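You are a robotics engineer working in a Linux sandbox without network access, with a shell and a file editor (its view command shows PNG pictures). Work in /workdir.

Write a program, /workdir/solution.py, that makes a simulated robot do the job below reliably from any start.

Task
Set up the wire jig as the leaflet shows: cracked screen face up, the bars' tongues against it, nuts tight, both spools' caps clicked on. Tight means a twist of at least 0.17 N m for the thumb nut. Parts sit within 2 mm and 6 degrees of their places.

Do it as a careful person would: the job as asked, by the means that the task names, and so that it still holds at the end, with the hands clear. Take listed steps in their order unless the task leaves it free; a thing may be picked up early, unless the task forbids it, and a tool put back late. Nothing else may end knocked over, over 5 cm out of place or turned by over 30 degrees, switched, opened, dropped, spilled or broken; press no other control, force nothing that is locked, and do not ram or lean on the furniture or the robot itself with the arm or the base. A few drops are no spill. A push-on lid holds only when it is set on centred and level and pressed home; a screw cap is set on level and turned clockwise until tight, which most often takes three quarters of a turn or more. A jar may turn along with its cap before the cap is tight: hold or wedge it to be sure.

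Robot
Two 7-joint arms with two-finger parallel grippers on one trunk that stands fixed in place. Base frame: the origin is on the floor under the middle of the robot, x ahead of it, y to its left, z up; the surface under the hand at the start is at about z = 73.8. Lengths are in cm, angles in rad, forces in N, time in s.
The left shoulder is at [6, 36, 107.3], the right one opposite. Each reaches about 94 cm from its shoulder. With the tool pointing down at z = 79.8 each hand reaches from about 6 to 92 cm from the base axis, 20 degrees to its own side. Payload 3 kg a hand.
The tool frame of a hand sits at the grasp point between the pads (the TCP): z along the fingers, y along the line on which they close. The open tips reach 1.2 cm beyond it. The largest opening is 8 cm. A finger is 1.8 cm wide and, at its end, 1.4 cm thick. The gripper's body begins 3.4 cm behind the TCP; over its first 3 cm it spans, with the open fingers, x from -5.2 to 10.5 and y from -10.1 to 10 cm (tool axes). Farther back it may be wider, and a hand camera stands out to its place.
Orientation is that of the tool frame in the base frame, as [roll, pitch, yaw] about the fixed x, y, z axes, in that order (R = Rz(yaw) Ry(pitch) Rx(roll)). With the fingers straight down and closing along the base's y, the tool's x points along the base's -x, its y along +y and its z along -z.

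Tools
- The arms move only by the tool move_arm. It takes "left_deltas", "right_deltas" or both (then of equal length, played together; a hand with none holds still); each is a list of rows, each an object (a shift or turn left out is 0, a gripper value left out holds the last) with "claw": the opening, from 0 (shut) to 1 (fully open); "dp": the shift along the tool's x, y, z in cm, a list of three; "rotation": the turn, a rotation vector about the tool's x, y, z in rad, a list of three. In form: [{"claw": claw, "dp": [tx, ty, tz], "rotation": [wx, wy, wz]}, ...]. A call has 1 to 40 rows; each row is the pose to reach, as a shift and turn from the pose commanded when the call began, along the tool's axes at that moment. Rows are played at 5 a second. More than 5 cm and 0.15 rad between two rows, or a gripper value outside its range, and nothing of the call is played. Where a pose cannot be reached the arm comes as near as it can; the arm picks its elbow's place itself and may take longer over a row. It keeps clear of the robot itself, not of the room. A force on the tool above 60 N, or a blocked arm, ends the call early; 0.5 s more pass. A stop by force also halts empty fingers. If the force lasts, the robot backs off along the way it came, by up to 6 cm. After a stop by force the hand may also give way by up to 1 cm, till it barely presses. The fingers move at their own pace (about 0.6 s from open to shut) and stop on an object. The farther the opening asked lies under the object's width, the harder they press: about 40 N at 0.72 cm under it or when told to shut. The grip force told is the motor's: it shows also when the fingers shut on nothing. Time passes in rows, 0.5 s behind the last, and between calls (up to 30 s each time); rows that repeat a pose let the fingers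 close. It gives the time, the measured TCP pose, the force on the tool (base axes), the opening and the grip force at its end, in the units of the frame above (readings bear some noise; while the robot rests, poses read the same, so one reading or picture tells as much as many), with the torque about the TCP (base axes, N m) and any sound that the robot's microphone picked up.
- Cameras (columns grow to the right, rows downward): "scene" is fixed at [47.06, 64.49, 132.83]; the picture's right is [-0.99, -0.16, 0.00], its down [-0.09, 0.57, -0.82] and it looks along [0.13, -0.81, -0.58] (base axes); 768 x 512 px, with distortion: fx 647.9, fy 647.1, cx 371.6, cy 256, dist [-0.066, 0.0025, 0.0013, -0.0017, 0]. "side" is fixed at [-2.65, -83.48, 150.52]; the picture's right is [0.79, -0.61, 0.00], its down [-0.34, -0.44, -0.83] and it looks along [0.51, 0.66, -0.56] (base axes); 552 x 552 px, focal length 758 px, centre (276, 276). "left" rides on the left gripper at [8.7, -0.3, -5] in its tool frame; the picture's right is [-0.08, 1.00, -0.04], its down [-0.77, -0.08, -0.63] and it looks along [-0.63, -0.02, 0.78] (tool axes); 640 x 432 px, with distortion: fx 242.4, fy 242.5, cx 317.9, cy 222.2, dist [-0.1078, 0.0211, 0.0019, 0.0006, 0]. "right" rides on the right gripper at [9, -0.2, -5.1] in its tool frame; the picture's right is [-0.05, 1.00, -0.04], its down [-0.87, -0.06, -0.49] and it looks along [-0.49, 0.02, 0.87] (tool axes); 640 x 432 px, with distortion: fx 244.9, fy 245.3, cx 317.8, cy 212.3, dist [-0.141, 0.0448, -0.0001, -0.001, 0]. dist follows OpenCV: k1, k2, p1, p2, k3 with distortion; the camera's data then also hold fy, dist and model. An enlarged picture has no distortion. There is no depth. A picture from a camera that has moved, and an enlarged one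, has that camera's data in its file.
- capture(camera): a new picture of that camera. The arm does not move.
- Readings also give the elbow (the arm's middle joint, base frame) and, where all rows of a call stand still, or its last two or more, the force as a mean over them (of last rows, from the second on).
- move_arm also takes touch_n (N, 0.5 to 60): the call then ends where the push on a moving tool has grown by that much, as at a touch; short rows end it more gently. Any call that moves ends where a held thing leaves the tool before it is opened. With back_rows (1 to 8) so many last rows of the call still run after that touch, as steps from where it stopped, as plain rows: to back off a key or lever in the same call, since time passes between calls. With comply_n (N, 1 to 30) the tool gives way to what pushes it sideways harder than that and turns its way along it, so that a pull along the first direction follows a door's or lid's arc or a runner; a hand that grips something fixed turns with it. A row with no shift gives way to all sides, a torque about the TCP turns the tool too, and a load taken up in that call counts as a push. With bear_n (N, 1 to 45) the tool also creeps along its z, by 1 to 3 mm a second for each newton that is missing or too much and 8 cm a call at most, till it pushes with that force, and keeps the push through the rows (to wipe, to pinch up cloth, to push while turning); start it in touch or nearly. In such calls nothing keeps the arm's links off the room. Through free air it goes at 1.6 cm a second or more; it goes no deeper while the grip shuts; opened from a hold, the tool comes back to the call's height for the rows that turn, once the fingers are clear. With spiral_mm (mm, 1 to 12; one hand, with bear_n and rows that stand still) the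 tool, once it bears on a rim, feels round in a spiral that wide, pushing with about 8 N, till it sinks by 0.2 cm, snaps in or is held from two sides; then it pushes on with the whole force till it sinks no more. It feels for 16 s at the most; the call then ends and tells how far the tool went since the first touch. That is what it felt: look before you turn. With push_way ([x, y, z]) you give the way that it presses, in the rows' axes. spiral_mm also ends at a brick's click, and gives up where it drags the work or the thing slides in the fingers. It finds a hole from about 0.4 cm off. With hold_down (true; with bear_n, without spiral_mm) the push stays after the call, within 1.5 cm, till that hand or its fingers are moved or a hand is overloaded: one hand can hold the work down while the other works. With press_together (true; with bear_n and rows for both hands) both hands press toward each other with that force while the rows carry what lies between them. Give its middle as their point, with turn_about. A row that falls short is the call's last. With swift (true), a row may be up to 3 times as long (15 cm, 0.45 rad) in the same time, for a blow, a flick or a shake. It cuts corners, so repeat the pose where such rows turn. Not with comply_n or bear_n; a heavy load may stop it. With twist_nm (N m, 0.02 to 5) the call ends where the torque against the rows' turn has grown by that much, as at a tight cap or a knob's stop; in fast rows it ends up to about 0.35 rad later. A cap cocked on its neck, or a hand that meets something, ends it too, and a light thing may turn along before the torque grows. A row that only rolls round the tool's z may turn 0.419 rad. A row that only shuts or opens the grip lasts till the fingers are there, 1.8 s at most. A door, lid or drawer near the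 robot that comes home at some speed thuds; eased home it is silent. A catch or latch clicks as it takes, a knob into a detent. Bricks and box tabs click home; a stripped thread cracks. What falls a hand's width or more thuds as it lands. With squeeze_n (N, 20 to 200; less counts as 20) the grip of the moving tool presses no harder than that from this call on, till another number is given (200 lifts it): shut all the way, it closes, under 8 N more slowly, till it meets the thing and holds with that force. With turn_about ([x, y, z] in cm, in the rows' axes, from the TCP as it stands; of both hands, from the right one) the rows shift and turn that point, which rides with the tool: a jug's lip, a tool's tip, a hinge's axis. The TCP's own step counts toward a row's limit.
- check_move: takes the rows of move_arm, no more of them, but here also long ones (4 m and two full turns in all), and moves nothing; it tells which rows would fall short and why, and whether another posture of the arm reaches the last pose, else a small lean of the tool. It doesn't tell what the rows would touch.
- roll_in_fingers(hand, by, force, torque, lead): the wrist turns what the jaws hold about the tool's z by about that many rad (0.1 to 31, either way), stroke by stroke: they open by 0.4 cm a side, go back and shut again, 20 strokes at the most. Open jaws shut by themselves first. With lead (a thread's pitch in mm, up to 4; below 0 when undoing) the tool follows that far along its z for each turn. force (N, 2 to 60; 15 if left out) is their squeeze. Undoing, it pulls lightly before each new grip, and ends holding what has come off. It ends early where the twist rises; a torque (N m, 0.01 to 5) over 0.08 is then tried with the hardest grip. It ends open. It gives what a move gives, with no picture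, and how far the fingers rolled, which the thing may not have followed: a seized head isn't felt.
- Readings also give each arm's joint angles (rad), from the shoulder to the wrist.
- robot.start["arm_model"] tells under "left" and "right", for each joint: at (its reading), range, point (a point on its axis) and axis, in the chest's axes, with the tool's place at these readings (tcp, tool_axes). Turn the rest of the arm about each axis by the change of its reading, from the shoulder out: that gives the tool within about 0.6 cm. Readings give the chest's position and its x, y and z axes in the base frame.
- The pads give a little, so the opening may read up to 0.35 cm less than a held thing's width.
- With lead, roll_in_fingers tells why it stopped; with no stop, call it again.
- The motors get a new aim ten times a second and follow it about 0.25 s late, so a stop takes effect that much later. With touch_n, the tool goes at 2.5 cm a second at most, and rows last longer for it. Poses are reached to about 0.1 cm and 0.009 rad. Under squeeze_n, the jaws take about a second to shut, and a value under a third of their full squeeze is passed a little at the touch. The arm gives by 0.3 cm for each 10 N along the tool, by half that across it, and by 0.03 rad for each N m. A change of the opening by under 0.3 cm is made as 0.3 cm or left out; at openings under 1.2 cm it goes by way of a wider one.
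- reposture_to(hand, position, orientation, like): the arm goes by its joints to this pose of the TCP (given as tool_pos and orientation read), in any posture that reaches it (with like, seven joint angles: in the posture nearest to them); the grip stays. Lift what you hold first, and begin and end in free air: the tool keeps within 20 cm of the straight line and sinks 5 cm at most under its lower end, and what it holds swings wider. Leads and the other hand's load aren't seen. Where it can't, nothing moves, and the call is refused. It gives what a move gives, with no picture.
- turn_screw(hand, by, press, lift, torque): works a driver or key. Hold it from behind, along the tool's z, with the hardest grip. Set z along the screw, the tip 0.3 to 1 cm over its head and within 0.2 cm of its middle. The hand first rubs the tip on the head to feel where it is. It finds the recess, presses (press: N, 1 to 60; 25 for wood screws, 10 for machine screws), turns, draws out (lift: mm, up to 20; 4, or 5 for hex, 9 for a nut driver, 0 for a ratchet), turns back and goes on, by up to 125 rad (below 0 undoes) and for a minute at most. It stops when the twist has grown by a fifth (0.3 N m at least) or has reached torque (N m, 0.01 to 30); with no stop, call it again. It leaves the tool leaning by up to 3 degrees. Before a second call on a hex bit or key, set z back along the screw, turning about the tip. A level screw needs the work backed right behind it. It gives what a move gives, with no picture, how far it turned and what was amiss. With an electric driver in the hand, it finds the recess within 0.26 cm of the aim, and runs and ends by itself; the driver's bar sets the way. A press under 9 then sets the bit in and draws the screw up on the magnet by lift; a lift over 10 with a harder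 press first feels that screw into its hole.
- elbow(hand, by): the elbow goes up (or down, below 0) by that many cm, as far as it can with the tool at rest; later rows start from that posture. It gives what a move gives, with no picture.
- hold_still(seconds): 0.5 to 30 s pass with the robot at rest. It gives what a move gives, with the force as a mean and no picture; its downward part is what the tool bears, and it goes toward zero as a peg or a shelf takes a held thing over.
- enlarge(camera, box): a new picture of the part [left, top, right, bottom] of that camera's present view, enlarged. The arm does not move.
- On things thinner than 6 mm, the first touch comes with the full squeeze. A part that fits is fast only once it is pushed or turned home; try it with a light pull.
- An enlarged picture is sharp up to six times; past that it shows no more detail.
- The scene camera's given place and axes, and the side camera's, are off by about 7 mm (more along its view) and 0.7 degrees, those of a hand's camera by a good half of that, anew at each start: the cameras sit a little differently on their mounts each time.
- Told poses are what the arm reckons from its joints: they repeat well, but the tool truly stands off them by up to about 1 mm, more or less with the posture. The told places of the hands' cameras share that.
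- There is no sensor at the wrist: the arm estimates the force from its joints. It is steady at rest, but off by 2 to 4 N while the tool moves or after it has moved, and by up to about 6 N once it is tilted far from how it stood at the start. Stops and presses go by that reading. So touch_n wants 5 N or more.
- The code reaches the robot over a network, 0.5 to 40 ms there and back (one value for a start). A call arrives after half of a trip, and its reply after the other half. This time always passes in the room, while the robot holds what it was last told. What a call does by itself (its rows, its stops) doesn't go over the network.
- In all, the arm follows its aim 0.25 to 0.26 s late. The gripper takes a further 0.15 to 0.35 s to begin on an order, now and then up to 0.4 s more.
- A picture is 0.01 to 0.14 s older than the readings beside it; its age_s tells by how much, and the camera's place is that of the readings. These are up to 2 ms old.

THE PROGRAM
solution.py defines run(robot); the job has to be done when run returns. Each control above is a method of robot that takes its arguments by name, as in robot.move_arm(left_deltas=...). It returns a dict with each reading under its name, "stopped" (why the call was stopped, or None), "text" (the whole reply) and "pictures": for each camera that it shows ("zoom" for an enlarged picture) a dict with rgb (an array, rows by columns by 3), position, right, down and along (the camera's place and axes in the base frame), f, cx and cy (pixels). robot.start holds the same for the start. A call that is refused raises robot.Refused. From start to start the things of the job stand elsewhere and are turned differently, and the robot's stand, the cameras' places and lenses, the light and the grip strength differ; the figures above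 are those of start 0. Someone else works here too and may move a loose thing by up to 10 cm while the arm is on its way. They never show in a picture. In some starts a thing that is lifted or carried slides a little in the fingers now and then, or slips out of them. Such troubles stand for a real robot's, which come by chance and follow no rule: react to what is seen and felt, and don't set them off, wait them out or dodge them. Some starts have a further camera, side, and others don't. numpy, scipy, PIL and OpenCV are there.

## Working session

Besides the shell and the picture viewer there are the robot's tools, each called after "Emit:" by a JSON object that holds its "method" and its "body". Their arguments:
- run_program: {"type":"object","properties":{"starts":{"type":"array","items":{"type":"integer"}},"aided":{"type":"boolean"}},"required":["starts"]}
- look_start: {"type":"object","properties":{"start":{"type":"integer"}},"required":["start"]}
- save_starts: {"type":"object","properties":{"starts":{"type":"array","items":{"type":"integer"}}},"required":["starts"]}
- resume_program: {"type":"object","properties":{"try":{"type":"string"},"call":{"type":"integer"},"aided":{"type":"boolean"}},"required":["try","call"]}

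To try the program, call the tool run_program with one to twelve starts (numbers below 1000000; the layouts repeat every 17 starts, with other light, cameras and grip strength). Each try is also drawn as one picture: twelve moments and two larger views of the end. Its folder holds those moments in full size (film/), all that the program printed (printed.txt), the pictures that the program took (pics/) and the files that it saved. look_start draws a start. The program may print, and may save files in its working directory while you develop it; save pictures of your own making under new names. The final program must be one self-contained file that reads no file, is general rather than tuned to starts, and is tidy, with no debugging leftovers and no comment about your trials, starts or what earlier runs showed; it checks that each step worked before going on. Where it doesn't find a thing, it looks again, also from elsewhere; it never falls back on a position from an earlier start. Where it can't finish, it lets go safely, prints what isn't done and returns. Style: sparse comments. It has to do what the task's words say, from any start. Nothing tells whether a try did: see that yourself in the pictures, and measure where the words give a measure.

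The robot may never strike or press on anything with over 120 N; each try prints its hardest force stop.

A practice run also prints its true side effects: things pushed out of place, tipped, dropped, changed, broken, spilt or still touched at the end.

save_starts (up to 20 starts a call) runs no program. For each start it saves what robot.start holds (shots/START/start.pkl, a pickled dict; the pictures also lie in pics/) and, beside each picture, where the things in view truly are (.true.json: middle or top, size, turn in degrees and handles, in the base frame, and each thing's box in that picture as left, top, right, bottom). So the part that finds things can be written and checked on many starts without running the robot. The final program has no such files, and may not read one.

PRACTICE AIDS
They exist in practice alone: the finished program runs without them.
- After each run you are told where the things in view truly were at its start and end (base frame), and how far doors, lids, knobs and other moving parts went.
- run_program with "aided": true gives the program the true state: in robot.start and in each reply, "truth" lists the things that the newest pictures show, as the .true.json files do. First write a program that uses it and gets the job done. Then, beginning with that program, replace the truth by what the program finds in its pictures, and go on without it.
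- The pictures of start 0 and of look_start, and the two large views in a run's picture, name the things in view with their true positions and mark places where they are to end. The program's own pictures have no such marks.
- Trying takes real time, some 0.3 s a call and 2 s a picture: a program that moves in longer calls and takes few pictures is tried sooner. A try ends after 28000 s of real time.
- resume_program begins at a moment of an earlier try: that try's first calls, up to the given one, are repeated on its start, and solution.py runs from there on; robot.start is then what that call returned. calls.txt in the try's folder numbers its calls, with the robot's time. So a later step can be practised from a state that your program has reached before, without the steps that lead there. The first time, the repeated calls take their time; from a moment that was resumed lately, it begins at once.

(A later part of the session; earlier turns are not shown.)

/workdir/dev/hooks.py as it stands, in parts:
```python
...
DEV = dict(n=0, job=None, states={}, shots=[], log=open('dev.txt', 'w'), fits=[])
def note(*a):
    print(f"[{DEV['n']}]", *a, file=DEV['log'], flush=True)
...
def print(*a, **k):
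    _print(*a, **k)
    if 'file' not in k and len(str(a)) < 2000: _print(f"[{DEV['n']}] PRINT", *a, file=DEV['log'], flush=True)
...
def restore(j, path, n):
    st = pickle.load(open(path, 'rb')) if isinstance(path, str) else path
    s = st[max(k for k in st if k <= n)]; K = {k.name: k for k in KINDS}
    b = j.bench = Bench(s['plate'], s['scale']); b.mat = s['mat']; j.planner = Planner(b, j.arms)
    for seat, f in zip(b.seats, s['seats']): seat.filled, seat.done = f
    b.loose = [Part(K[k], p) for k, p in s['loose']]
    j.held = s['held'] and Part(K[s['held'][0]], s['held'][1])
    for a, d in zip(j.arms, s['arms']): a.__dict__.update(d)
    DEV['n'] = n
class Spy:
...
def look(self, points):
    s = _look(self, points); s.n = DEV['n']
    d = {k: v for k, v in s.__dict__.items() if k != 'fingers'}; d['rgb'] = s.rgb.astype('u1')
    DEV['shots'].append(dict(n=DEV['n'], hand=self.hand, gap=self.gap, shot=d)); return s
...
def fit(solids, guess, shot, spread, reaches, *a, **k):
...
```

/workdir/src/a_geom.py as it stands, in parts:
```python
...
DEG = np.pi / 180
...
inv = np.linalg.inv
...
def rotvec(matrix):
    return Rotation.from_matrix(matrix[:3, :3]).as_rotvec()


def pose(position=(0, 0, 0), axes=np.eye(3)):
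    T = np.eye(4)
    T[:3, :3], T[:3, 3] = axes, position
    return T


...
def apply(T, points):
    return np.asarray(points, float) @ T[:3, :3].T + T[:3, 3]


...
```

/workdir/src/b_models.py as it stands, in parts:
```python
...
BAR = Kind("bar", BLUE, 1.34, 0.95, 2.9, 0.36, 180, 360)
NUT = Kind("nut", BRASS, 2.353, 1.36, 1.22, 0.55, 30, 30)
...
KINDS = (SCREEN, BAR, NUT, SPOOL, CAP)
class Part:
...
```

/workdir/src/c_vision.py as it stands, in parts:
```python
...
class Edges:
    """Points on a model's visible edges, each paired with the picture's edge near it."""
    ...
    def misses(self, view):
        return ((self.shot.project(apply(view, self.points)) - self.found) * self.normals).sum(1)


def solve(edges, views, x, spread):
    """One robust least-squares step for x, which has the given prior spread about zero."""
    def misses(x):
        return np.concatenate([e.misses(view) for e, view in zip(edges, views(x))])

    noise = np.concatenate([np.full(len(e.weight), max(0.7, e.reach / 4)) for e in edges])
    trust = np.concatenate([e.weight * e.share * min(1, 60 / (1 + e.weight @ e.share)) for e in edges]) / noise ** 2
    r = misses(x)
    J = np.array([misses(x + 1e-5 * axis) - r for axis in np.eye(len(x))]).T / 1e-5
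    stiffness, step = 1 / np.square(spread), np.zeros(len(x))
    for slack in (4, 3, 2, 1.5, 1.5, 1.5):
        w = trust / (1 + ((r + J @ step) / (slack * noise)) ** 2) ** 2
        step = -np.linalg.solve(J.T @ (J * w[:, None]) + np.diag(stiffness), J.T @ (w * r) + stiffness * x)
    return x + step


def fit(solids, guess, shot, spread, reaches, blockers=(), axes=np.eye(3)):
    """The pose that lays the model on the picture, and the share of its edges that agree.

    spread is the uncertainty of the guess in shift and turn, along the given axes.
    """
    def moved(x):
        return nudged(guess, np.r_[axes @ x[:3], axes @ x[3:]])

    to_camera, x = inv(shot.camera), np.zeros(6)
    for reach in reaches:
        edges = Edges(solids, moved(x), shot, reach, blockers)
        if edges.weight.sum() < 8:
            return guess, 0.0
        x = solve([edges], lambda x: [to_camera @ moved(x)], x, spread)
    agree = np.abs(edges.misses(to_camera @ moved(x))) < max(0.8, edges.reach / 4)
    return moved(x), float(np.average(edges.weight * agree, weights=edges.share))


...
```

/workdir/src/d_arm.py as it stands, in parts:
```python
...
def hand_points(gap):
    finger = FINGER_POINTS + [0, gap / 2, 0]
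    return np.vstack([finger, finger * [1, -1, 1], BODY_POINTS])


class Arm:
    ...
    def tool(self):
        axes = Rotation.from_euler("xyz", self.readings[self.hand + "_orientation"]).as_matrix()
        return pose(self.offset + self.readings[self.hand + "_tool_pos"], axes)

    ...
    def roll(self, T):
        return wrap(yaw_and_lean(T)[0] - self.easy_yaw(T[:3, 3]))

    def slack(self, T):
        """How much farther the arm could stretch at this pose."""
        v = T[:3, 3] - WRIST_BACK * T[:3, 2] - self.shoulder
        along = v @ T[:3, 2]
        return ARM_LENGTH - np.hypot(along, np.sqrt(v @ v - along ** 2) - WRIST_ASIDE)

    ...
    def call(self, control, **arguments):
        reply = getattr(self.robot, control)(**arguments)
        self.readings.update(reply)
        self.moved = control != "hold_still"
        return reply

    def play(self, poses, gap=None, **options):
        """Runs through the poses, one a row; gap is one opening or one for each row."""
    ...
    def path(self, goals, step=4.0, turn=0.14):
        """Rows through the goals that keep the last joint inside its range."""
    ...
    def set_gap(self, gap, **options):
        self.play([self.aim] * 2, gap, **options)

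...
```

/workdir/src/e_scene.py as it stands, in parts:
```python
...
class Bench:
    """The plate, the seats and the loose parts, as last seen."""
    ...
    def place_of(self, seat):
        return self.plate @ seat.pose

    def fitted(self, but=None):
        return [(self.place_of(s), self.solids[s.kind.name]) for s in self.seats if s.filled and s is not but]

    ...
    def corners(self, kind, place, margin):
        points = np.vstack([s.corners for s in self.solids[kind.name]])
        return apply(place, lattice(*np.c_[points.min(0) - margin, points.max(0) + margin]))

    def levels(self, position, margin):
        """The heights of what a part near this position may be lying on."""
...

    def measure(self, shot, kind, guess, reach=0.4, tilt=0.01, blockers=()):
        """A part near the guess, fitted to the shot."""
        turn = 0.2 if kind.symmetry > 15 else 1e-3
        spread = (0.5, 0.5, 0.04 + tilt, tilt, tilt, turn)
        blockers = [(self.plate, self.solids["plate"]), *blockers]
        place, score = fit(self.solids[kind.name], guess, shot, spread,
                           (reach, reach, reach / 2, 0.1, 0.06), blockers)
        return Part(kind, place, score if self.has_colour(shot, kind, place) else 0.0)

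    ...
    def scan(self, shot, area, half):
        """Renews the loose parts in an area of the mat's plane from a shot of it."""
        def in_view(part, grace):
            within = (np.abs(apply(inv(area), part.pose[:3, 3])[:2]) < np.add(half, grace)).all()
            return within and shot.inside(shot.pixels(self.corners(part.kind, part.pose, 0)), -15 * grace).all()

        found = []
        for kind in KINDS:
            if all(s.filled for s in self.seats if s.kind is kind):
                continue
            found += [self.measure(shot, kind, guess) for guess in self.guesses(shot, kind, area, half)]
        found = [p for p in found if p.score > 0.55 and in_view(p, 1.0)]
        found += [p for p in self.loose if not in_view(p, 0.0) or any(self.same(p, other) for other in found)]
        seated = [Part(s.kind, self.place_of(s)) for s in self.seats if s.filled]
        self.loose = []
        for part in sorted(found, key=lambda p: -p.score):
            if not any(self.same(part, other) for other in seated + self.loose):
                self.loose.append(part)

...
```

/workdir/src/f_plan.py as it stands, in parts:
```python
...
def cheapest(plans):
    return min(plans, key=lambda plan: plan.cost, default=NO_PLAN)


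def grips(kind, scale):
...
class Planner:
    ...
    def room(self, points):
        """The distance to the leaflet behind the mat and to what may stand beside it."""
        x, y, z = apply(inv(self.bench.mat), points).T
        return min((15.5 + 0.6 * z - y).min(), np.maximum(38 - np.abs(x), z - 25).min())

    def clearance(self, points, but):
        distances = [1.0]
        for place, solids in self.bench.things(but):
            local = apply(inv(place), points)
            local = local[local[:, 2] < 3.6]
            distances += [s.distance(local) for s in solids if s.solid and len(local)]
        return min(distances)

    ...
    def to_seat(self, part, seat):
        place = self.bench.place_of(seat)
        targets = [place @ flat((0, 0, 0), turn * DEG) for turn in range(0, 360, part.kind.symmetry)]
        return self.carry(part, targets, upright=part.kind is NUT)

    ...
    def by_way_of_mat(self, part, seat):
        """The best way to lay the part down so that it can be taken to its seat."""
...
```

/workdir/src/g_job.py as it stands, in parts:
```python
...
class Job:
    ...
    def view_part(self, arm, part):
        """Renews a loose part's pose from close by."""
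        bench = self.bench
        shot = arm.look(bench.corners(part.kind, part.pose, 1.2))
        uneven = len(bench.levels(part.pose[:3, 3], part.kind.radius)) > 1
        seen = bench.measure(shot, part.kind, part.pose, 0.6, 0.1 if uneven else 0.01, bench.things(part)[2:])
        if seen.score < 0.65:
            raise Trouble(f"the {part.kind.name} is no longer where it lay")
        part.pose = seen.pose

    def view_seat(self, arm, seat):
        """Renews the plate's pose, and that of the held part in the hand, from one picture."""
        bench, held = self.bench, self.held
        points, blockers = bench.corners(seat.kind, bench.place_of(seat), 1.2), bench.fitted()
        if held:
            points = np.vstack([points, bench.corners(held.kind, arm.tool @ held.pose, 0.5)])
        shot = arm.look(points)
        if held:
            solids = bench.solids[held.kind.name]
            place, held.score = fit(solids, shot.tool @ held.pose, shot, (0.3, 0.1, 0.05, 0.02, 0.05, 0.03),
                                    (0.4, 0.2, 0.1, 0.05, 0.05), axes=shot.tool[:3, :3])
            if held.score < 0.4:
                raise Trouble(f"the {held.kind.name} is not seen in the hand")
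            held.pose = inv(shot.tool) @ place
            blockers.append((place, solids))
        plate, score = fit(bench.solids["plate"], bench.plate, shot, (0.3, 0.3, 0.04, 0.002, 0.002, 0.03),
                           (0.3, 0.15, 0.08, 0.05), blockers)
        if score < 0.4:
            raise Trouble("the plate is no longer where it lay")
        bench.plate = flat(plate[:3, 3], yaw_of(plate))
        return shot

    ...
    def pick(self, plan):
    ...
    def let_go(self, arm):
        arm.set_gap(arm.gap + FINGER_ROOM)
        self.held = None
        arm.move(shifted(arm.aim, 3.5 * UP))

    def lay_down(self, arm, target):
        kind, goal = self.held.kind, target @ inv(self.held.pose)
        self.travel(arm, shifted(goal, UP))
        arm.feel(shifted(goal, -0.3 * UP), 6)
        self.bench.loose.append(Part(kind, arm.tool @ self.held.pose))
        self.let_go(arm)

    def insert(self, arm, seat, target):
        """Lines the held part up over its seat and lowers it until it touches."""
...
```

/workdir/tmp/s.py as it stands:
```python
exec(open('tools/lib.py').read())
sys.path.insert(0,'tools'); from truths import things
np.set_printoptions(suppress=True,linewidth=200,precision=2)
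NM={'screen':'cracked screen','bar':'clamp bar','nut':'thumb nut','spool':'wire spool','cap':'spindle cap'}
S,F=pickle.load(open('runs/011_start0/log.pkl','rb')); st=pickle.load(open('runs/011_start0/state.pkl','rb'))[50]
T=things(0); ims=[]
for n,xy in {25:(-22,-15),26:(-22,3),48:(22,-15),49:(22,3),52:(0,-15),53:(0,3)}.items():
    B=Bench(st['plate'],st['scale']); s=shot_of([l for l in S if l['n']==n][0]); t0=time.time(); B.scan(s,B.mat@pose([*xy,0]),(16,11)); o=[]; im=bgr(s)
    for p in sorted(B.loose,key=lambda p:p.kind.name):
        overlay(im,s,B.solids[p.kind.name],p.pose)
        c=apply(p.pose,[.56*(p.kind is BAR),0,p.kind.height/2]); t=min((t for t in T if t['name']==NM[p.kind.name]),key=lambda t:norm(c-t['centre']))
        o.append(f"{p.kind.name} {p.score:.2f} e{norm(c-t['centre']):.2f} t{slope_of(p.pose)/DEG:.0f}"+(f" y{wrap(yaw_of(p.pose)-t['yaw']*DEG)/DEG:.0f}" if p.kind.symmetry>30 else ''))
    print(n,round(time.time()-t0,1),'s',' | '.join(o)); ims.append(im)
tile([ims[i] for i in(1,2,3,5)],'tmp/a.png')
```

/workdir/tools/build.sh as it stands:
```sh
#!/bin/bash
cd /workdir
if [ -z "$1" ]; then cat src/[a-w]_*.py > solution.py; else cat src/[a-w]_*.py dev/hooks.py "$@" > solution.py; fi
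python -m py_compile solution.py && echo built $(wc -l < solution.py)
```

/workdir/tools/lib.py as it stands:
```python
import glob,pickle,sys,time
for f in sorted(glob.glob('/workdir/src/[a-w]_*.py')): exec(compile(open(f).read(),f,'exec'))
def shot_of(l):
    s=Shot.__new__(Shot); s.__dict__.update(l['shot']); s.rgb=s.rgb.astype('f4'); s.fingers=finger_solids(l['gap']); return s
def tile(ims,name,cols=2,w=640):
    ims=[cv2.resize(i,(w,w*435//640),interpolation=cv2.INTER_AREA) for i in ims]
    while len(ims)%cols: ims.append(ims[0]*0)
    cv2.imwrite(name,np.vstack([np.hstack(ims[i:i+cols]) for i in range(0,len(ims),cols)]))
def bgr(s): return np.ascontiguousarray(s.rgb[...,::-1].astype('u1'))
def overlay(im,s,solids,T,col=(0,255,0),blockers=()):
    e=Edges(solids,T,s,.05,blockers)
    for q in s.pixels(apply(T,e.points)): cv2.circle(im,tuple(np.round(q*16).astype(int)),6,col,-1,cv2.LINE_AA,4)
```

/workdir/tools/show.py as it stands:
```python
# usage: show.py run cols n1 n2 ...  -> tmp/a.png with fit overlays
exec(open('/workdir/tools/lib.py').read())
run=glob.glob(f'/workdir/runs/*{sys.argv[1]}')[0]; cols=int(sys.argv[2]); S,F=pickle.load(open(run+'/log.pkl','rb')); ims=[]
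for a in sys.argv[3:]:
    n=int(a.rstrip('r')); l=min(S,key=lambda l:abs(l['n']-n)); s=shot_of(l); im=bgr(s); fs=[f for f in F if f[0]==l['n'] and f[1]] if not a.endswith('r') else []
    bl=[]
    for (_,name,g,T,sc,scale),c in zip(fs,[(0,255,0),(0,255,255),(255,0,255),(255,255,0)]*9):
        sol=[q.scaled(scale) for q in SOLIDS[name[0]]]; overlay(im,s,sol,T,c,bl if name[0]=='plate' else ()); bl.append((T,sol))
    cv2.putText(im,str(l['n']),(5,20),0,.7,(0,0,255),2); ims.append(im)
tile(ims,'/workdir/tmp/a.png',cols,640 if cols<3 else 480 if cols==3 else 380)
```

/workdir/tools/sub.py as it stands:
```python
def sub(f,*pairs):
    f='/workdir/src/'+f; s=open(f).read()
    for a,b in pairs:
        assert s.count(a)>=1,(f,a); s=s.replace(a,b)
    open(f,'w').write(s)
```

View /workdir/tmp/a.png

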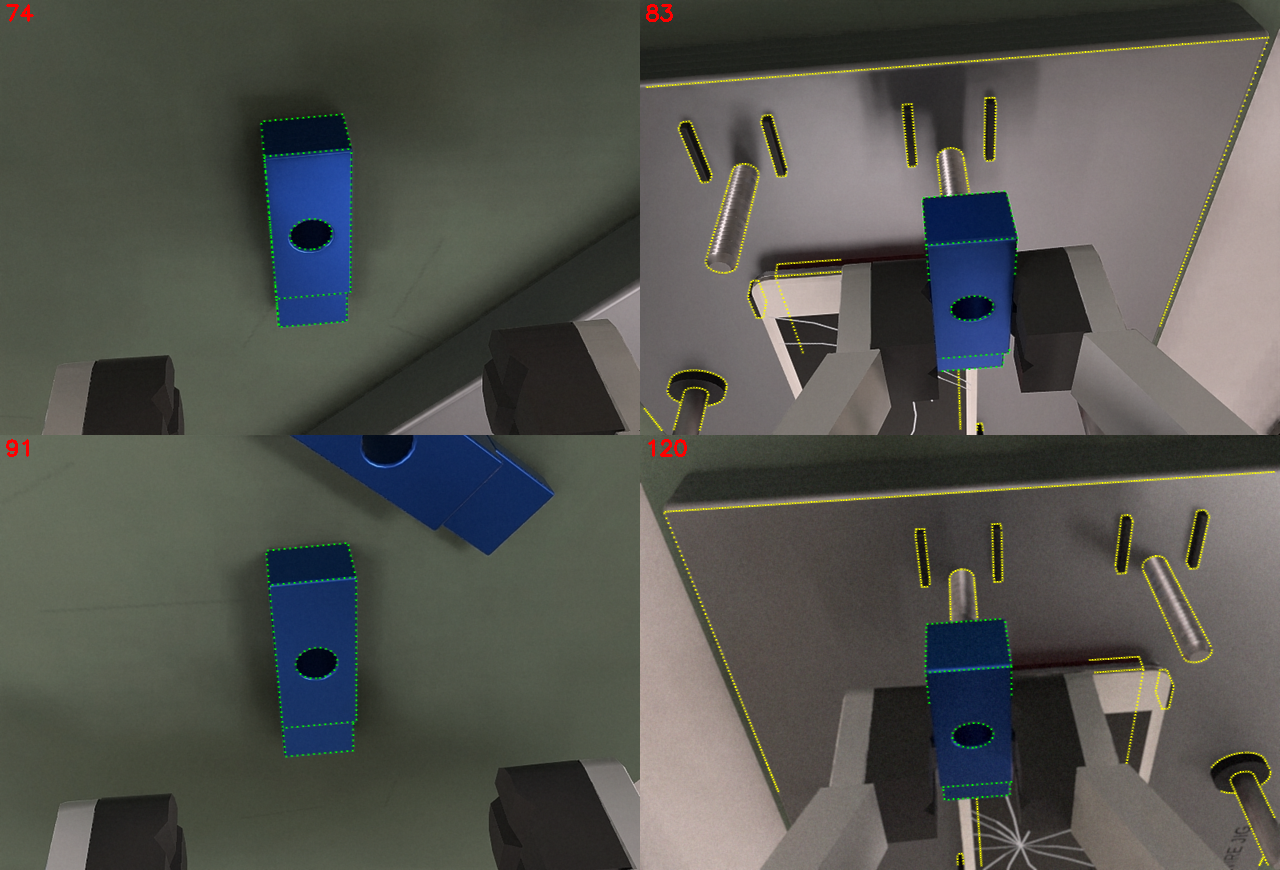

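```bash
cd /workdir && python tools/show.py 012_start0 2 88 107r; grep -E "^\[(85|86|104|105)\]" runs/012_start0/dev.txt | cut -c1-150
```

```text
[85] let_go/set_gap L2 t 138.5 [72.82, 5.97, 77.21] F [0.5, -2.5, 1.3] T 0.09 g 2.24 0.1 
[86] let_go/move L1 t 139.3 [72.87, 6.02, 80.7] F [-0.9, -2.3, 1.9] T 0.02 g 2.24 0.1 
[104] let_go/set_gap L2 t 165.2 [68.41, 6.78, 77.41] F [0.5, -2.6, 3.5] T 0.0 g 2.21 0.1 
[105] let_go/move L1 t 165.9 [68.42, 6.86, 80.78] F [0.0, -2.3, 0.8] T -0.04 g 2.21 0.1 
```

View /workdir/tmp/a.png

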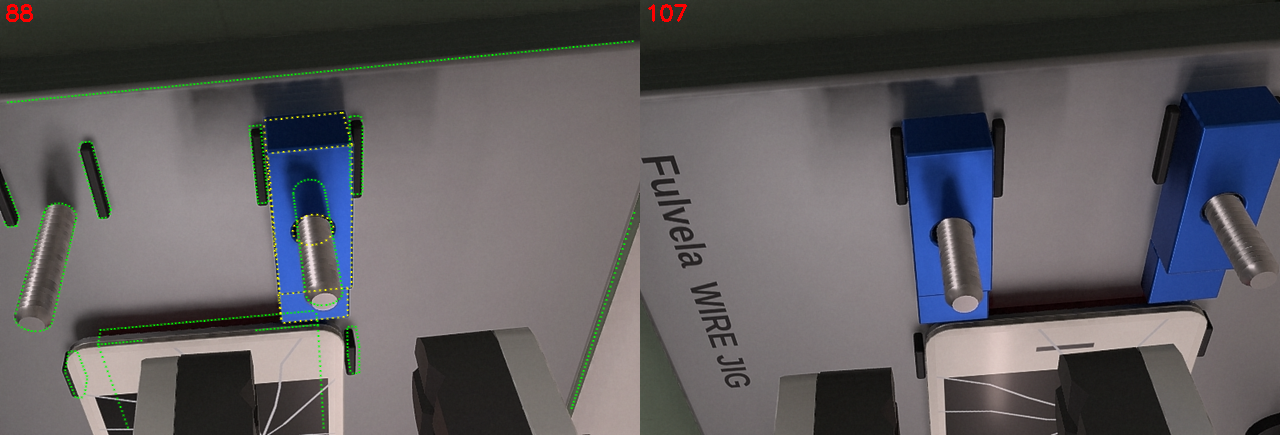

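```bash
cd /workdir && cat > tmp/u.py <<'EOF'
exec(open('tools/lib.py').read())
np.set_printoptions(suppress=True,linewidth=200,precision=3)
S,F=pickle.load(open('runs/012_start0/log.pkl','rb')); st=pickle.load(open('runs/012_start0/state.pkl','rb'))[85]
B=Bench(st['plate'],st['scale']); ims=[]
for s in B.seats[:2]: s.filled=True
for n in (80,83,88,97,102,107,120,125):
    s=shot_of([l for l in S if l['n']==n][0]); im=bgr(s)
    T,sc=fit(B.solids['plate'],B.plate,s,(1,1,1,.002,.002,.03),(.3,.15,.08,.05,.05),B.fitted()); print(n,s.f,s.centre,s.size,round(sc,2),(T-B.plate)[:3,3])
    if n in(88,107):
        overlay(im,s,B.solids['plate'],B.plate,blockers=B.fitted()); overlay(im,s,B.solids['bar'],B.place_of(B.seats[1]),(0,255,255)); ims.append(im)
tile(ims,'tmp/a.png')
EOF
python tmp/u.py; cat runs/012_start0/pics/$(ls runs/012_start0/pics | grep json | sed -n '29p') | tr -d ' \n' | cut -c1-900
```

```text
80 559.0 [262.7 133.8] [640 435] 0.79 [ 0.002 -0.012  0.02 ]
83 568.2 [266.7 123.9] [640 435] 0.74 [ 0.001  0.002 -0.001]
88 724.1 [257.7 176.4] [640 435] 0.47 [0.161 0.052 0.074]
97 565.9 [269.4 133. ] [640 435] 0.74 [ 0.002 -0.014  0.005]
102 586.1 [266.4 132.7] [640 435] 0.69 [-0.002 -0.016  0.001]
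107 740.2 [258.  189.6] [640 435] 0.64 [0.013 0.015 0.039]
120 544.6 [324.4   0. ] [640 435] 0.72 [-0.018 -0.025  0.029]
125 721.5 [327.7  15. ] [640 435] 0.74 [-0.012 -0.034  0.015]
{"position":[73.98,14.67,85.73],"right":[0.9727,-0.2291,0.0353],"down":[-0.2002,-0.7532,0.6266],"along":[-0.117,-0.6166,-0.7785],"f":724.1,"cx":258.2,"cy":176.9,"age_s":0.014}
```

View /workdir/tmp/a.png

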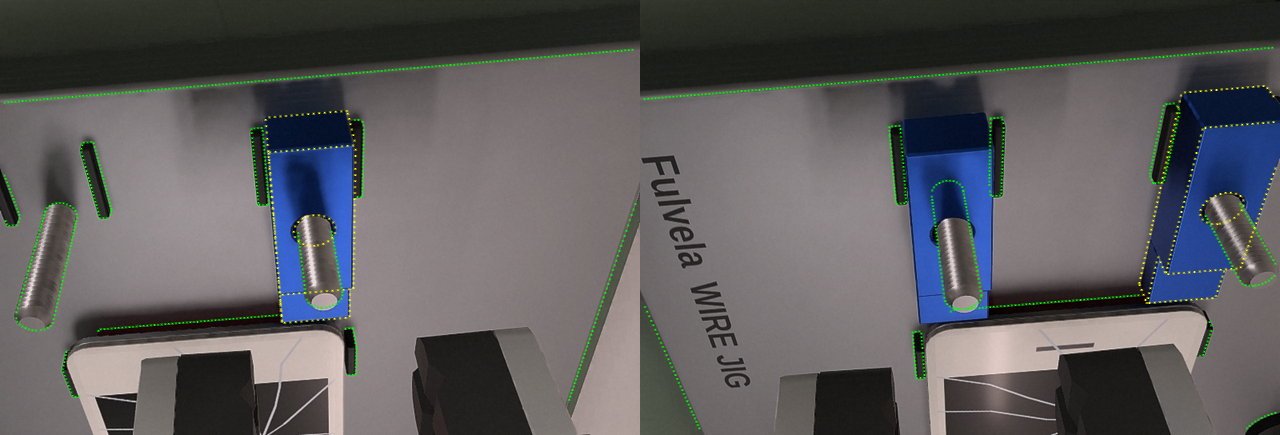

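```bash
cd /workdir && python - <<'EOF'
import sys; sys.path.insert(0,'/workdir/tools')
from sub import sub
sub('c_vision.py',("""    to_camera, x = inv(shot.camera), np.zeros(6)
    for reach in reaches:
        edges = Edges(solids, moved(x), shot, reach, blockers)
        if edges.weight.sum() < 8:
            return guess, 0.0
        x = solve([edges], lambda x: [to_camera @ moved(x)], x, spread)
    agree = np.abs(edges.misses(to_camera @ moved(x))) < max(0.8, edges.reach / 4)
    return moved(x), float(np.average(edges.weight * agree, weights=edges.share))
""","""    def narrow_down(reaches):
        x = np.zeros(6)
        for reach in reaches:
            edges = Edges(solids, moved(x), shot, reach, blockers)
            if edges.weight.sum() < 8:
                return guess, 0.0
            x = solve([edges], lambda x: [to_camera @ moved(x)], x, spread)
        agree = np.abs(edges.misses(to_camera @ moved(x))) < max(0.8, edges.reach / 3)
        return moved(x), float(np.average(edges.weight * agree, weights=edges.share))

    to_camera = inv(shot.camera)
    return max(narrow_down(reaches), narrow_down(reaches[-3:]), key=lambda result: result[1])
"""),("min(1, 60 / (1 + e.weight @ e.share))","min(1, 15 / (1 + e.weight @ e.share))"))
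sub('g_job.py',("(0.3, 0.15, 0.08, 0.05), blockers","(0.3, 0.15, 0.08, 0.06, 0.05), blockers"))
EOF
cat > tmp/u.py <<'EOF'
exec(open('tools/lib.py').read())
np.set_printoptions(suppress=True,linewidth=200,precision=3)
S,F=pickle.load(open('runs/012_start0/log.pkl','rb')); ST=pickle.load(open('runs/012_start0/state.pkl','rb'))
for n in (80,83,88,97,102,107,117,120,125):
    st=ST[n-1]; B=Bench(ST[85]['plate'],st['scale'])
    for q,f in zip(B.seats,st['seats']): q.filled=f[0]
    s=shot_of([l for l in S if l['n']==n][0]); bl=B.fitted(); o=''
    if st['held']:
        g=s.tool@ST[{83:79,102:96,120:116}.get(n,n-1)]['held'][1]
        T,sc=fit(B.solids['bar'],g,s,(0.3, 0.1, 0.05, 0.02, 0.05, 0.03),(0.4, 0.2, 0.1, 0.05, 0.05), axes=s.tool[:3, :3]); bl.append((T,B.solids['bar'])); o=f'held {sc:.2f} {(T-g)[:3,3]} {(rotvec(T@inv(g))/DEG).round(1)}'
    else:
        seat=[q for q in B.seats if q.filled][-1]; g=B.place_of(seat); p=B.measure(s,BAR,g,.3,.02,B.fitted(seat)); o=f'seat {p.score:.2f} {(p.pose-g)[:3,3]}'
    T,sc=fit(B.solids['plate'],B.plate,s,(.3,.3,.04,.002,.002,.03),(.3,.15,.08,.06,.05),bl); print(n,round(sc,2),(T-B.plate)[:3,3],o)
EOF
python tmp/u.py; python tmp/s.py
```

```text
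80 0.87 [-0.001 -0.018  0.015] held 0.75 [ 0.001 -0.016  0.075] [-0.2  0.2  0.4]
83 0.81 [-0.    -0.    -0.001] held 0.75 [ 0.001 -0.026  0.069] [-0.2  0.2  0.4]
88 0.79 [0.002 0.008 0.019] seat 0.58 [-0.025 -0.024 -0.038]
97 0.81 [ 0.001 -0.013  0.007] held 0.88 [-0.01   0.102 -0.014] [ 2.2 -0.  -0.2]
102 0.75 [-0.003 -0.014  0.005] held 0.83 [-0.013  0.106 -0.014] [ 2.2 -0.1 -0.3]
107 0.68 [0.017 0.002 0.027] seat 0.64 [-0.03  -0.083 -0.008]
117 0.82 [-0.039 -0.042 -0.014] held 0.74 [ 0.022  0.128 -0.003] [ 0.6 -0.1 -0.3]
120 0.77 [-0.02  -0.02   0.015] held 0.83 [ 0.022  0.138 -0.008] [ 0.7  0.3 -0. ]
125 0.73 [-0.015 -0.031  0.009] seat 0.76 [-0.081 -0.068  0.043]
25 1.8 s bar 0.78 e0.09 t0 y-179 | bar 0.69 e0.09 t0 y179
26 2.2 s bar 0.87 e0.09 t0 y180 | bar 0.61 e0.09 t0 y179 | bar 0.59 e0.65 t0 y-176
48 1.5 s cap 0.96 e0.08 t0 | cap 0.80 e0.10 t0 | nut 0.75 e0.09 t0 | nut 0.70 e0.10 t0 | spool 0.81 e0.08 t0 | spool 0.70 e0.05 t0
49 1.4 s nut 0.82 e0.11 t0 | nut 0.80 e0.10 t0 | nut 0.76 e0.15 t0 | nut 0.75 e0.09 t0
52 1.4 s screen 1.00 e0.08 t0 y-90 | spool 0.83 e0.05 t0
53 2.4 s bar 0.91 e0.12 t0 y-180
```

```bash
cd /workdir && cat > dev/x2.py <<'EOF'
@dev
def run(robot):
    j=Job(robot); L,R=j.arms; restore(j,'/workdir/runs/012_start0/state.pkl',125); B=j.bench
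    for seat in B.seats[4:6]:
        parts=[p for p in B.loose if p.kind is seat.kind]
        plan=cheapest(j.planner.to_seat(p,seat) for p in parts)
        if plan.cost>12:
            plan=cheapest(j.planner.by_way_of_mat(p,seat) for p in parts); note('VIA',plan.cost,plan.arm.hand,plan.grip.pitch,plan.grip.width)
            j.pick(plan); j.lay_down(plan.arm,plan.target); plan=j.planner.to_seat(B.loose[-1],seat)
        note('PLAN',seat.label,plan.cost,plan.arm.hand,plan.grip.pitch)
        j.pick(plan); h=j.insert(plan.arm,seat,plan.target); print(seat.label,round(h,2))
        if seat.kind is NUT: j.view_seat(plan.arm,seat); break
        if h>.3: j.view_seat(plan.arm,seat); return
        j.let_go(plan.arm); seat.filled=True
        s=j.view_seat(plan.arm,seat); p=B.measure(s,seat.kind,B.place_of(seat),.3,.05,B.fitted(seat))
    a=plan.arm
    r=a.call('roll_in_fingers',hand=a.hand,by=6.28,lead=1.0,torque=.25); note(r['text'])
    a.look(B.corners(NUT,B.place_of(seat),2))
EOF
tools/build.sh dev/x2.py; tail -2 runs/012_start0/calls.txt
```

```text
built 1133
124 198.2 s hold_still
125 198.2 s enlarge
```

Emit:
{"method": "resume_program", "body": {"try": "012_start0", "call": 125, "aided": true}}

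```text
start 0: the program ran to its end; ended at 198 s after 2 calls; force stops 0; side effects: none; picture: runs/013_start0/film.png
truly, at the start (base frame, cm): cracked screen middle [54.0, 0.6, 75.2], turned -33.0 degrees; clamp bar middle [82.3, 12.9, 74.7], turned -179.0 degrees; clamp bar middle [73.7, 13.2, 74.9], turned 36.0 degrees; clamp bar middle [65.0, 20.2, 74.9], turned -156.0 degrees; clamp bar middle [60.6, 19.9, 74.9], turned -107.0 degrees; wire spool middle [57.9, -15.6, 75.0], turned -37.0 degrees; wire spool middle [53.9, -25.8, 75.0], turned 82.0 degrees; thumb nut middle [73.9, -21.7, 75.1], turned -139.0 degrees; thumb nut middle [69.4, -28.1, 75.1], turned -37.0 degrees; thumb nut middle [61.3, -22.5, 75.1], turned -10.0 degrees; thumb nut middle [60.6, -30.1, 75.1], turned -59.0 degrees; spindle cap middle [48.4, -20.6, 75.2], turned -31.0 degrees; spindle cap middle [45.2, -25.0, 75.2], turned 158.0 degrees; jig board middle [63.2, -1.4, 74.4], turned -99.0 degrees; wire jig plate middle [69.2, -2.4, 76.4], turned -99.0 degrees; spray cap middle [63.7, -52.3, 75.2], turned 26.0 degrees
truly, at the end (base frame, cm): cracked screen middle [69.2, -2.4, 76.3], turned -9.0 degrees; clamp bar middle [82.3, 12.9, 74.7], turned -179.0 degrees; clamp bar middle [72.8, 5.6, 76.2], turned 81.0 degrees; clamp bar middle [68.3, 6.2, 76.2], turned 81.0 degrees; clamp bar middle [70.1, -11.1, 76.2], turned -99.0 degrees; wire spool middle [57.9, -15.6, 75.0], turned -37.0 degrees; wire spool middle [53.9, -25.8, 75.0], turned 82.0 degrees; thumb nut middle [73.9, -21.7, 75.1], turned -139.0 degrees; thumb nut middle [69.4, -28.1, 75.1], turned -37.0 degrees; thumb nut middle [61.3, -22.5, 75.1], turned -10.0 degrees; thumb nut middle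 [60.6, -30.1, 75.1], turned -59.0 degrees; spindle cap middle [48.4, -20.6, 75.2], turned -31.0 degrees; spindle cap middle [45.2, -25.0, 75.2], turned 158.0 degrees; wire jig plate middle [69.2, -2.4, 76.3], turned -99.0 degrees; jig board middle [63.3, -1.4, 74.4], turned -99.0 degrees; wire jig leaflet middle [95.0, -11.7, 87.8], turned -100.0 degrees
Traceback (most recent call last):
  File "solution.py", line 1112, in g
    try: f(robot)
         ~^^^^^^^
  File "solution.py", line 1123, in run
    plan=cheapest(j.planner.by_way_of_mat(p,seat) for p in parts); note('VIA',plan.cost,plan.arm.hand,plan.grip.pitch,plan.grip.width)
                                                                                        ^^^^^^^^^^^^^
AttributeError: 'NoneType' object has no attribute 'hand'
```

```bash
cd /workdir && sed -i "s/    DEV\['n'\] = n$/    DEV['n'] += n/" dev/hooks.py && head -3 runs/013_start0/calls.txt; tail -3 runs/013_start0/calls.txt; cat >> tools/lib.py <<'EOF'
def load_job(run,n,start=None):
    run=glob.glob(f'/workdir/runs/*{run}')[0]; st=pickle.load(open(run+'/state.pkl','rb')); s=st[max(k for k in st if k<=n)]
    r=type('R',(),dict(start=pickle.load(open('/workdir/shots/0/start.pkl','rb'))))(); j=Job(r); K={k.name:k for k in KINDS}
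    b=j.bench=Bench(s['plate'],s['scale']); b.mat=s['mat']; j.planner=Planner(b,j.arms)
    for seat,f in zip(b.seats,s['seats']): seat.filled,seat.done=f
    b.loose=[Part(K[k],p) for k,p in s['loose']]; j.held=s['held'] and Part(K[s['held'][0]],s['held'][1])
    for a,d in zip(j.arms,s['arms']): a.__dict__.update(d)
    j.shots={l['n']:l for l in pickle.load(open(run+'/log.pkl','rb'))[0]}
    return j
np.set_printoptions(suppress=True,linewidth=200,precision=3)
EOF
cat > tmp/u.py <<'EOF'
exec(open('tools/lib.py').read())
j=load_job('012_start0',125); B=j.bench; p=[p for p in B.loose if p.kind is BAR][0]; print(inv(B.mat)@p.pose)
a=j.arms[0]
for g in grips(BAR,B.scale):
    T=p.pose@g.pose; pts=apply(T,hand_points(g.width+.9))
    if a.slack(T)>0 and g.pitch in(0,16,-16): print(g.pitch,g.pose[:3,3],round(a.slack(T),1),round(a.roll(T),1),round(j.planner.clearance(pts,p),2),round(j.planner.room(pts),1))
EOF
python tmp/u.py
```

```text
1 1.9 s move_arm
2 3.0 s move_arm
3 4.0 s hold_still
125 198.2 s enlarge
126 198.2 s capture
127 198.3 s captureTraceback (most recent call last):
  File "/workdir/tmp/u.py", line 2, in <module>
    j=load_job('012_start0',125); B=j.bench; p=[p for p in B.loose if p.kind is BAR][0]; print(inv(B.mat)@p.pose)
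                                               ~~~~~~~~~~~~~~~~~~~~~~~~~~~~~~~~~~~~~^^^
IndexError: list index out of range
```

```bash
cd /workdir && python - <<'EOF'
import sys; sys.path.insert(0,'/workdir/tools')
from sub import sub
sub('e_scene.py',("reach=0.4, tilt=0.01, blockers","reach=0.4, blockers"),("        turn = 0.2 if kind.symmetry > 15 else 1e-3\n","        tilt = 0.12 if len(self.levels(guess[:3, 3], 0.6 * kind.radius)) > 1 else 0.02\n        turn = 0.2 if kind.symmetry > 15 else 1e-3\n"),("p.score > 0.55","p.score > 0.5"))
sub('g_job.py',("""        uneven = len(bench.levels(part.pose[:3, 3], part.kind.radius)) > 1
""",""),("0.6, 0.1 if uneven else 0.01, bench","0.6, bench"))
EOF
sed -i 's/B=j.bench$/B=j.bench; j.survey(L,(-22,))/; s/,.3,.05,B.fitted/,.3,B.fitted/' dev/x2.py; python tmp/s.py; tools/build.sh dev/x2.py
```

```text
25 1.9 s bar 0.78 e0.09 t0 y-179 | bar 0.69 e0.09 t0 y179
26 2.1 s bar 0.91 e0.65 t9 y-179 | bar 0.87 e0.10 t0 y180 | bar 0.63 e0.09 t0 y179
48 1.2 s cap 0.97 e0.08 t0 | cap 0.80 e0.09 t0 | nut 0.75 e0.09 t0 | nut 0.70 e0.10 t0 | spool 0.81 e0.07 t0 | spool 0.70 e0.05 t0
49 1.2 s nut 0.81 e0.11 t0 | nut 0.81 e0.10 t0 | nut 0.76 e0.15 t0 | nut 0.75 e0.09 t0
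52 1.3 s screen 1.00 e0.09 t0 y-90 | spool 0.84 e0.05 t0
53 2.1 s bar 0.92 e0.13 t0 y180
built 1133
```

Emit:
{"method": "resume_program", "body": {"try": "012_start0", "call": 125, "aided": true}}

```text
start 0: the program ran to its end; ended at 234 s after 22 calls; force stops 0; side effects: wj bar0 is still touched; picture: runs/014_start0/film.png
truly, at the start (base frame, cm): cracked screen middle [54.0, 0.6, 75.2], turned -33.0 degrees; clamp bar middle [82.3, 12.9, 74.7], turned -179.0 degrees; clamp bar middle [73.7, 13.2, 74.9], turned 36.0 degrees; clamp bar middle [65.0, 20.2, 74.9], turned -156.0 degrees; clamp bar middle [60.6, 19.9, 74.9], turned -107.0 degrees; wire spool middle [57.9, -15.6, 75.0], turned -37.0 degrees; wire spool middle [53.9, -25.8, 75.0], turned 82.0 degrees; thumb nut middle [73.9, -21.7, 75.1], turned -139.0 degrees; thumb nut middle [69.4, -28.1, 75.1], turned -37.0 degrees; thumb nut middle [61.3, -22.5, 75.1], turned -10.0 degrees; thumb nut middle [60.6, -30.1, 75.1], turned -59.0 degrees; spindle cap middle [48.4, -20.6, 75.2], turned -31.0 degrees; spindle cap middle [45.2, -25.0, 75.2], turned 158.0 degrees; jig board middle [63.2, -1.4, 74.4], turned -99.0 degrees; wire jig plate middle [69.2, -2.4, 76.4], turned -99.0 degrees; spray cap middle [63.7, -52.3, 75.2], turned 26.0 degrees
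truly, at the end (base frame, cm): cracked screen middle [69.2, -2.4, 76.3], turned -9.0 degrees; clamp bar middle [65.7, -10.3, 78.7], turned -99.0 degrees; clamp bar middle [72.8, 5.6, 76.2], turned 81.0 degrees; clamp bar middle [68.3, 6.2, 76.2], turned 81.0 degrees; clamp bar middle [70.1, -11.1, 76.2], turned -99.0 degrees; wire spool middle [57.9, -15.6, 75.0], turned -37.0 degrees; wire spool middle [53.9, -25.8, 75.0], turned 82.0 degrees; thumb nut middle [73.9, -21.7, 75.1], turned -139.0 degrees; thumb nut middle [69.4, -28.1, 75.1], turned -37.0 degrees; thumb nut middle [61.3, -22.5, 75.1], turned -10.0 degrees; thumb nut middle [60.6, -30.1, 75.1], turned -59.0 degrees; spindle cap middle [48.4, -20.6, 75.2], turned -31.0 degrees; spindle cap middle [45.2, -25.0, 75.2], turned 158.0 degrees; wire jig plate middle [69.2, -2.4, 76.3], turned -99.0 degrees; jig board middle [63.3, -1.4, 74.4], turned -99.0 degrees; wire jig leaflet middle [95.0, -11.7, 87.8], turned -100.0 degrees
near right bar 2.49
```

```bash
cd /workdir && cut -c1-135 runs/014_start0/dev.txt; python tools/show.py 014_start0 2 135 141 144 149
```

```text
[128] park/move R18 t 203.2 [40.16, -48.08, 107.93] F [0.5, 0.5, 0.9] T -0.02 g 2.24 0.0 
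[129] travel/move L12 t 207.4 [63.91, 20.92, 103.33] F [-0.1, -1.0, 0.4] T -0.13 g 7.97 0.1 
[132] PLAN near right bar 10.309778047396273 left 16
[133] travel/move L26 t 218.5 [80.73, 12.77, 79.7] F [-0.9, -1.7, 1.7] T -0.12 g 4.48 0.1 
[135]    fit ['bar'] 0.79 [81.588 12.885 74.207] d [-0.16  -0.035 -0.131] r [-1.4  4.3 -0.2]
[136] pick/move L1 t 220.8 [80.73, 12.82, 78.2] F [0.1, -2.5, 0.4] T -0.13 g 2.46 0.1 
[137] pick/feel L6 touch_n=8 t 222.5 [80.86, 12.77, 76.2] F [-0.2, -1.1, 3.3] T -0.16 g 2.18 0.1 
[138] pick/set_gap L2 squeeze_n=20 t 224.2 [80.83, 12.86, 76.19] F [-0.2, -2.6, 2.1] T -0.19 g 1.31 18.4 
[139] travel/move L15 t 228.1 [65.36, -12.05, 80.92] F [0.5, 0.2, 1.5] T -0.06 g 1.31 18.4 
[141]    fit ['bar'] 0.65 [ 65.547 -10.844  79.286] d [-0.013  0.005  0.103] r [ 2.9 -0.  -0.7]
[141]    fit ['plate'] 0.70 [69.219 -2.331 75.819] d [-0.011  0.079  0.028] r [0.  0.  0.1]
[142] settle/move L1 t 230.1 [65.44, -11.93, 80.42] F [0.2, -2.6, 0.6] T -0.05 g 1.31 19.3 
[144]    fit ['bar'] 0.82 [ 65.622 -10.762  78.771] d [0.003 0.059 0.069] r [ 0.8 -0.3  0.3]
[144]    fit ['plate'] 0.77 [69.233 -2.389 75.757] d [ 0.015 -0.058 -0.062] r [ 0.1 -0.1  0. ]
[145] insert/feel L17 touch_n=6 t 232.9 [65.48, -12.01, 79.9] F [-1.4, -2.1, 1.1] T -0.14 g 1.31 18.5 stopped in row 6 (left hand): the
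[145] PRINT near right bar 2.49
[147]    fit ['bar'] 0.90 [ 65.64  -10.831  78.234] d [0.006 0.003 0.002] r [ 0.  -0.   0.1]
[147]    fit ['plate'] 0.77 [69.208 -2.397 75.73 ] d [-0.025 -0.008 -0.027] r [ 0.  -0.1  0.1]
```

View /workdir/tmp/a.png

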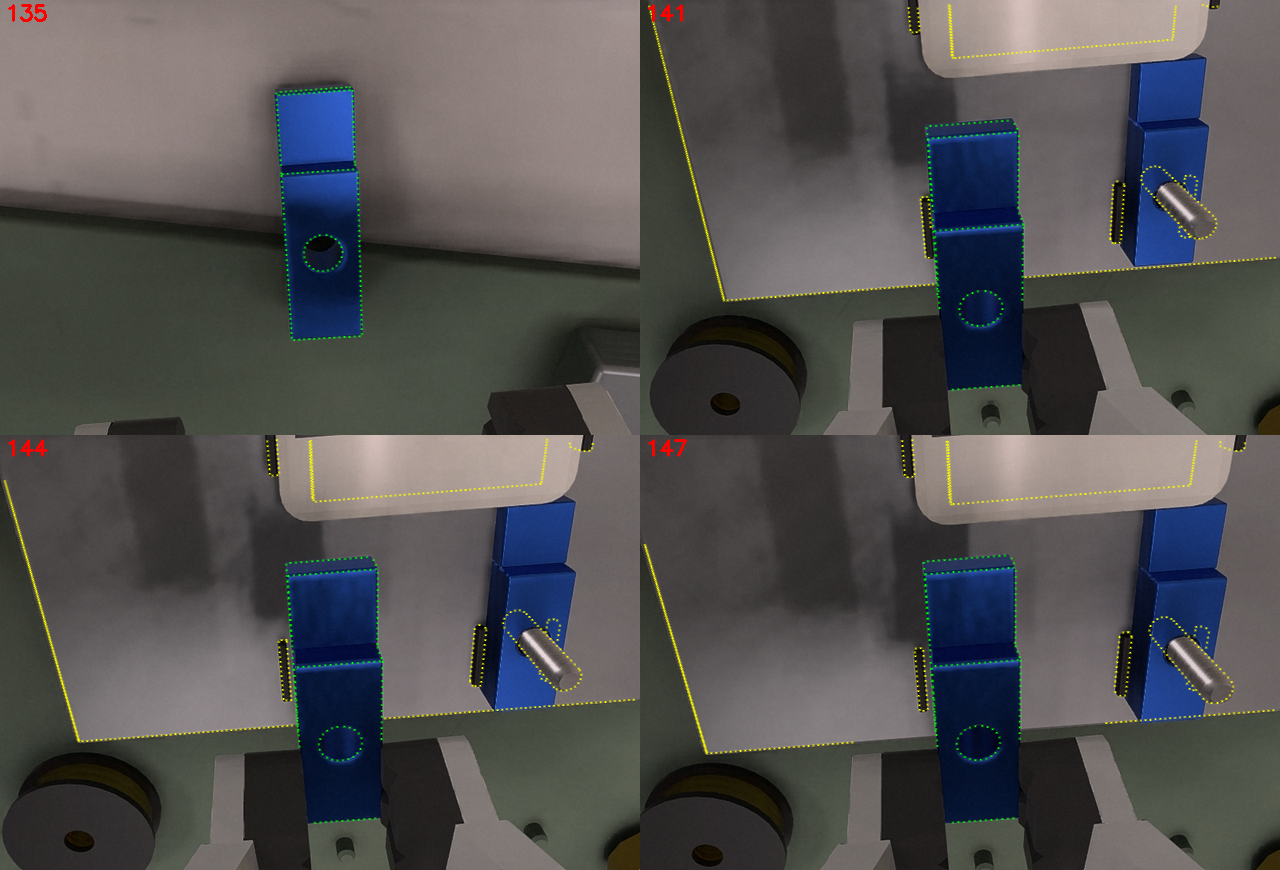

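```bash
cd /workdir && cat > dev/x3.py <<'EOF'
def spiral(a,n=8,mm=3):
    a.play([a.aim]*2,bear_n=n,spiral_mm=mm,push_way=(-a.aim[2,:3]).tolist()); note(a.readings['text'][-500:]); a.aim=a.tool
@dev
def run(robot):
    j=Job(robot); L,R=j.arms; restore(j,'/workdir/runs/014_start0/state.pkl',147); B=j.bench
    spiral(L); seat=B.seats[4]; j.let_go(L); seat.filled=True
    s=j.view_seat(L,seat); p=B.measure(s,seat.kind,B.place_of(seat),.3,B.fitted(seat))
    seat=B.seats[5]
    parts=[p for p in B.loose if p.kind is seat.kind]
    plan=cheapest(j.planner.to_seat(p,seat) for p in parts); a=plan.arm
    note('PLAN',seat.label,plan.cost,plan.arm.hand,plan.grip.pitch)
    j.pick(plan); a.set_gap(0,squeeze_n=200); h=j.insert(plan.arm,seat,plan.target); print(seat.label,round(h,2))
    j.view_seat(plan.arm,seat); note('seat',B.place_of(seat)[:3,3])
    for k in range(2):
        r=a.call('roll_in_fingers',hand=a.hand,by=6.28,lead=1.0,torque=.25); note(r['text'][-400:])
        a.look(B.corners(NUT,B.place_of(seat),2)); note([t for t in DEV['truth'] if 'nut' in t['name']])
EOF
tools/build.sh dev/x3.py
```

```text
built 1131
```

Emit:
{"method": "resume_program", "body": {"try": "014_start0", "call": 147, "aided": true}}

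```text
start 0: the program ran to its end; ended at 327 s after 30 calls; force stops 0; side effects: the hand isn't clear of wj bar2; picture: runs/015_start0/film.png
truly, at the start (base frame, cm): cracked screen middle [54.0, 0.6, 75.2], turned -33.0 degrees; clamp bar middle [82.3, 12.9, 74.7], turned -179.0 degrees; clamp bar middle [73.7, 13.2, 74.9], turned 36.0 degrees; clamp bar middle [65.0, 20.2, 74.9], turned -156.0 degrees; clamp bar middle [60.6, 19.9, 74.9], turned -107.0 degrees; wire spool middle [57.9, -15.6, 75.0], turned -37.0 degrees; wire spool middle [53.9, -25.8, 75.0], turned 82.0 degrees; thumb nut middle [73.9, -21.7, 75.1], turned -139.0 degrees; thumb nut middle [69.4, -28.1, 75.1], turned -37.0 degrees; thumb nut middle [61.3, -22.5, 75.1], turned -10.0 degrees; thumb nut middle [60.6, -30.1, 75.1], turned -59.0 degrees; spindle cap middle [48.4, -20.6, 75.2], turned -31.0 degrees; spindle cap middle [45.2, -25.0, 75.2], turned 158.0 degrees; jig board middle [63.2, -1.4, 74.4], turned -99.0 degrees; wire jig plate middle [69.2, -2.4, 76.4], turned -99.0 degrees; spray cap middle [63.7, -52.3, 75.2], turned 26.0 degrees
truly, at the end (base frame, cm): cracked screen middle [69.2, -2.4, 76.3], turned -9.0 degrees; clamp bar middle [65.6, -10.3, 76.2], turned -99.0 degrees; clamp bar middle [72.8, 5.5, 76.2], turned 81.0 degrees; clamp bar middle [68.3, 6.2, 76.2], turned 81.0 degrees; clamp bar middle [70.1, -11.1, 76.2], turned -99.0 degrees; wire spool middle [57.9, -15.6, 75.0], turned -37.0 degrees; wire spool middle [53.9, -25.8, 75.0], turned 82.0 degrees; thumb nut middle [73.9, -21.7, 75.1], turned -139.0 degrees; thumb nut middle [69.4, -28.1, 75.1], turned -37.0 degrees; thumb nut middle [72.9, 6.1, 77.7], turned 13.0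 degrees; thumb nut middle [60.6, -30.1, 75.1], turned -59.0 degrees; spindle cap middle [48.4, -20.6, 75.2], turned -31.0 degrees; spindle cap middle [45.2, -25.0, 75.2], turned 158.0 degrees; wire jig plate middle [69.2, -2.4, 76.3], turned -99.0 degrees; jig board middle [63.3, -1.4, 74.4], turned -99.0 degrees; wire jig leaflet middle [95.0, -11.7, 87.8], turned -100.0 degrees
far left nut 0.49
```

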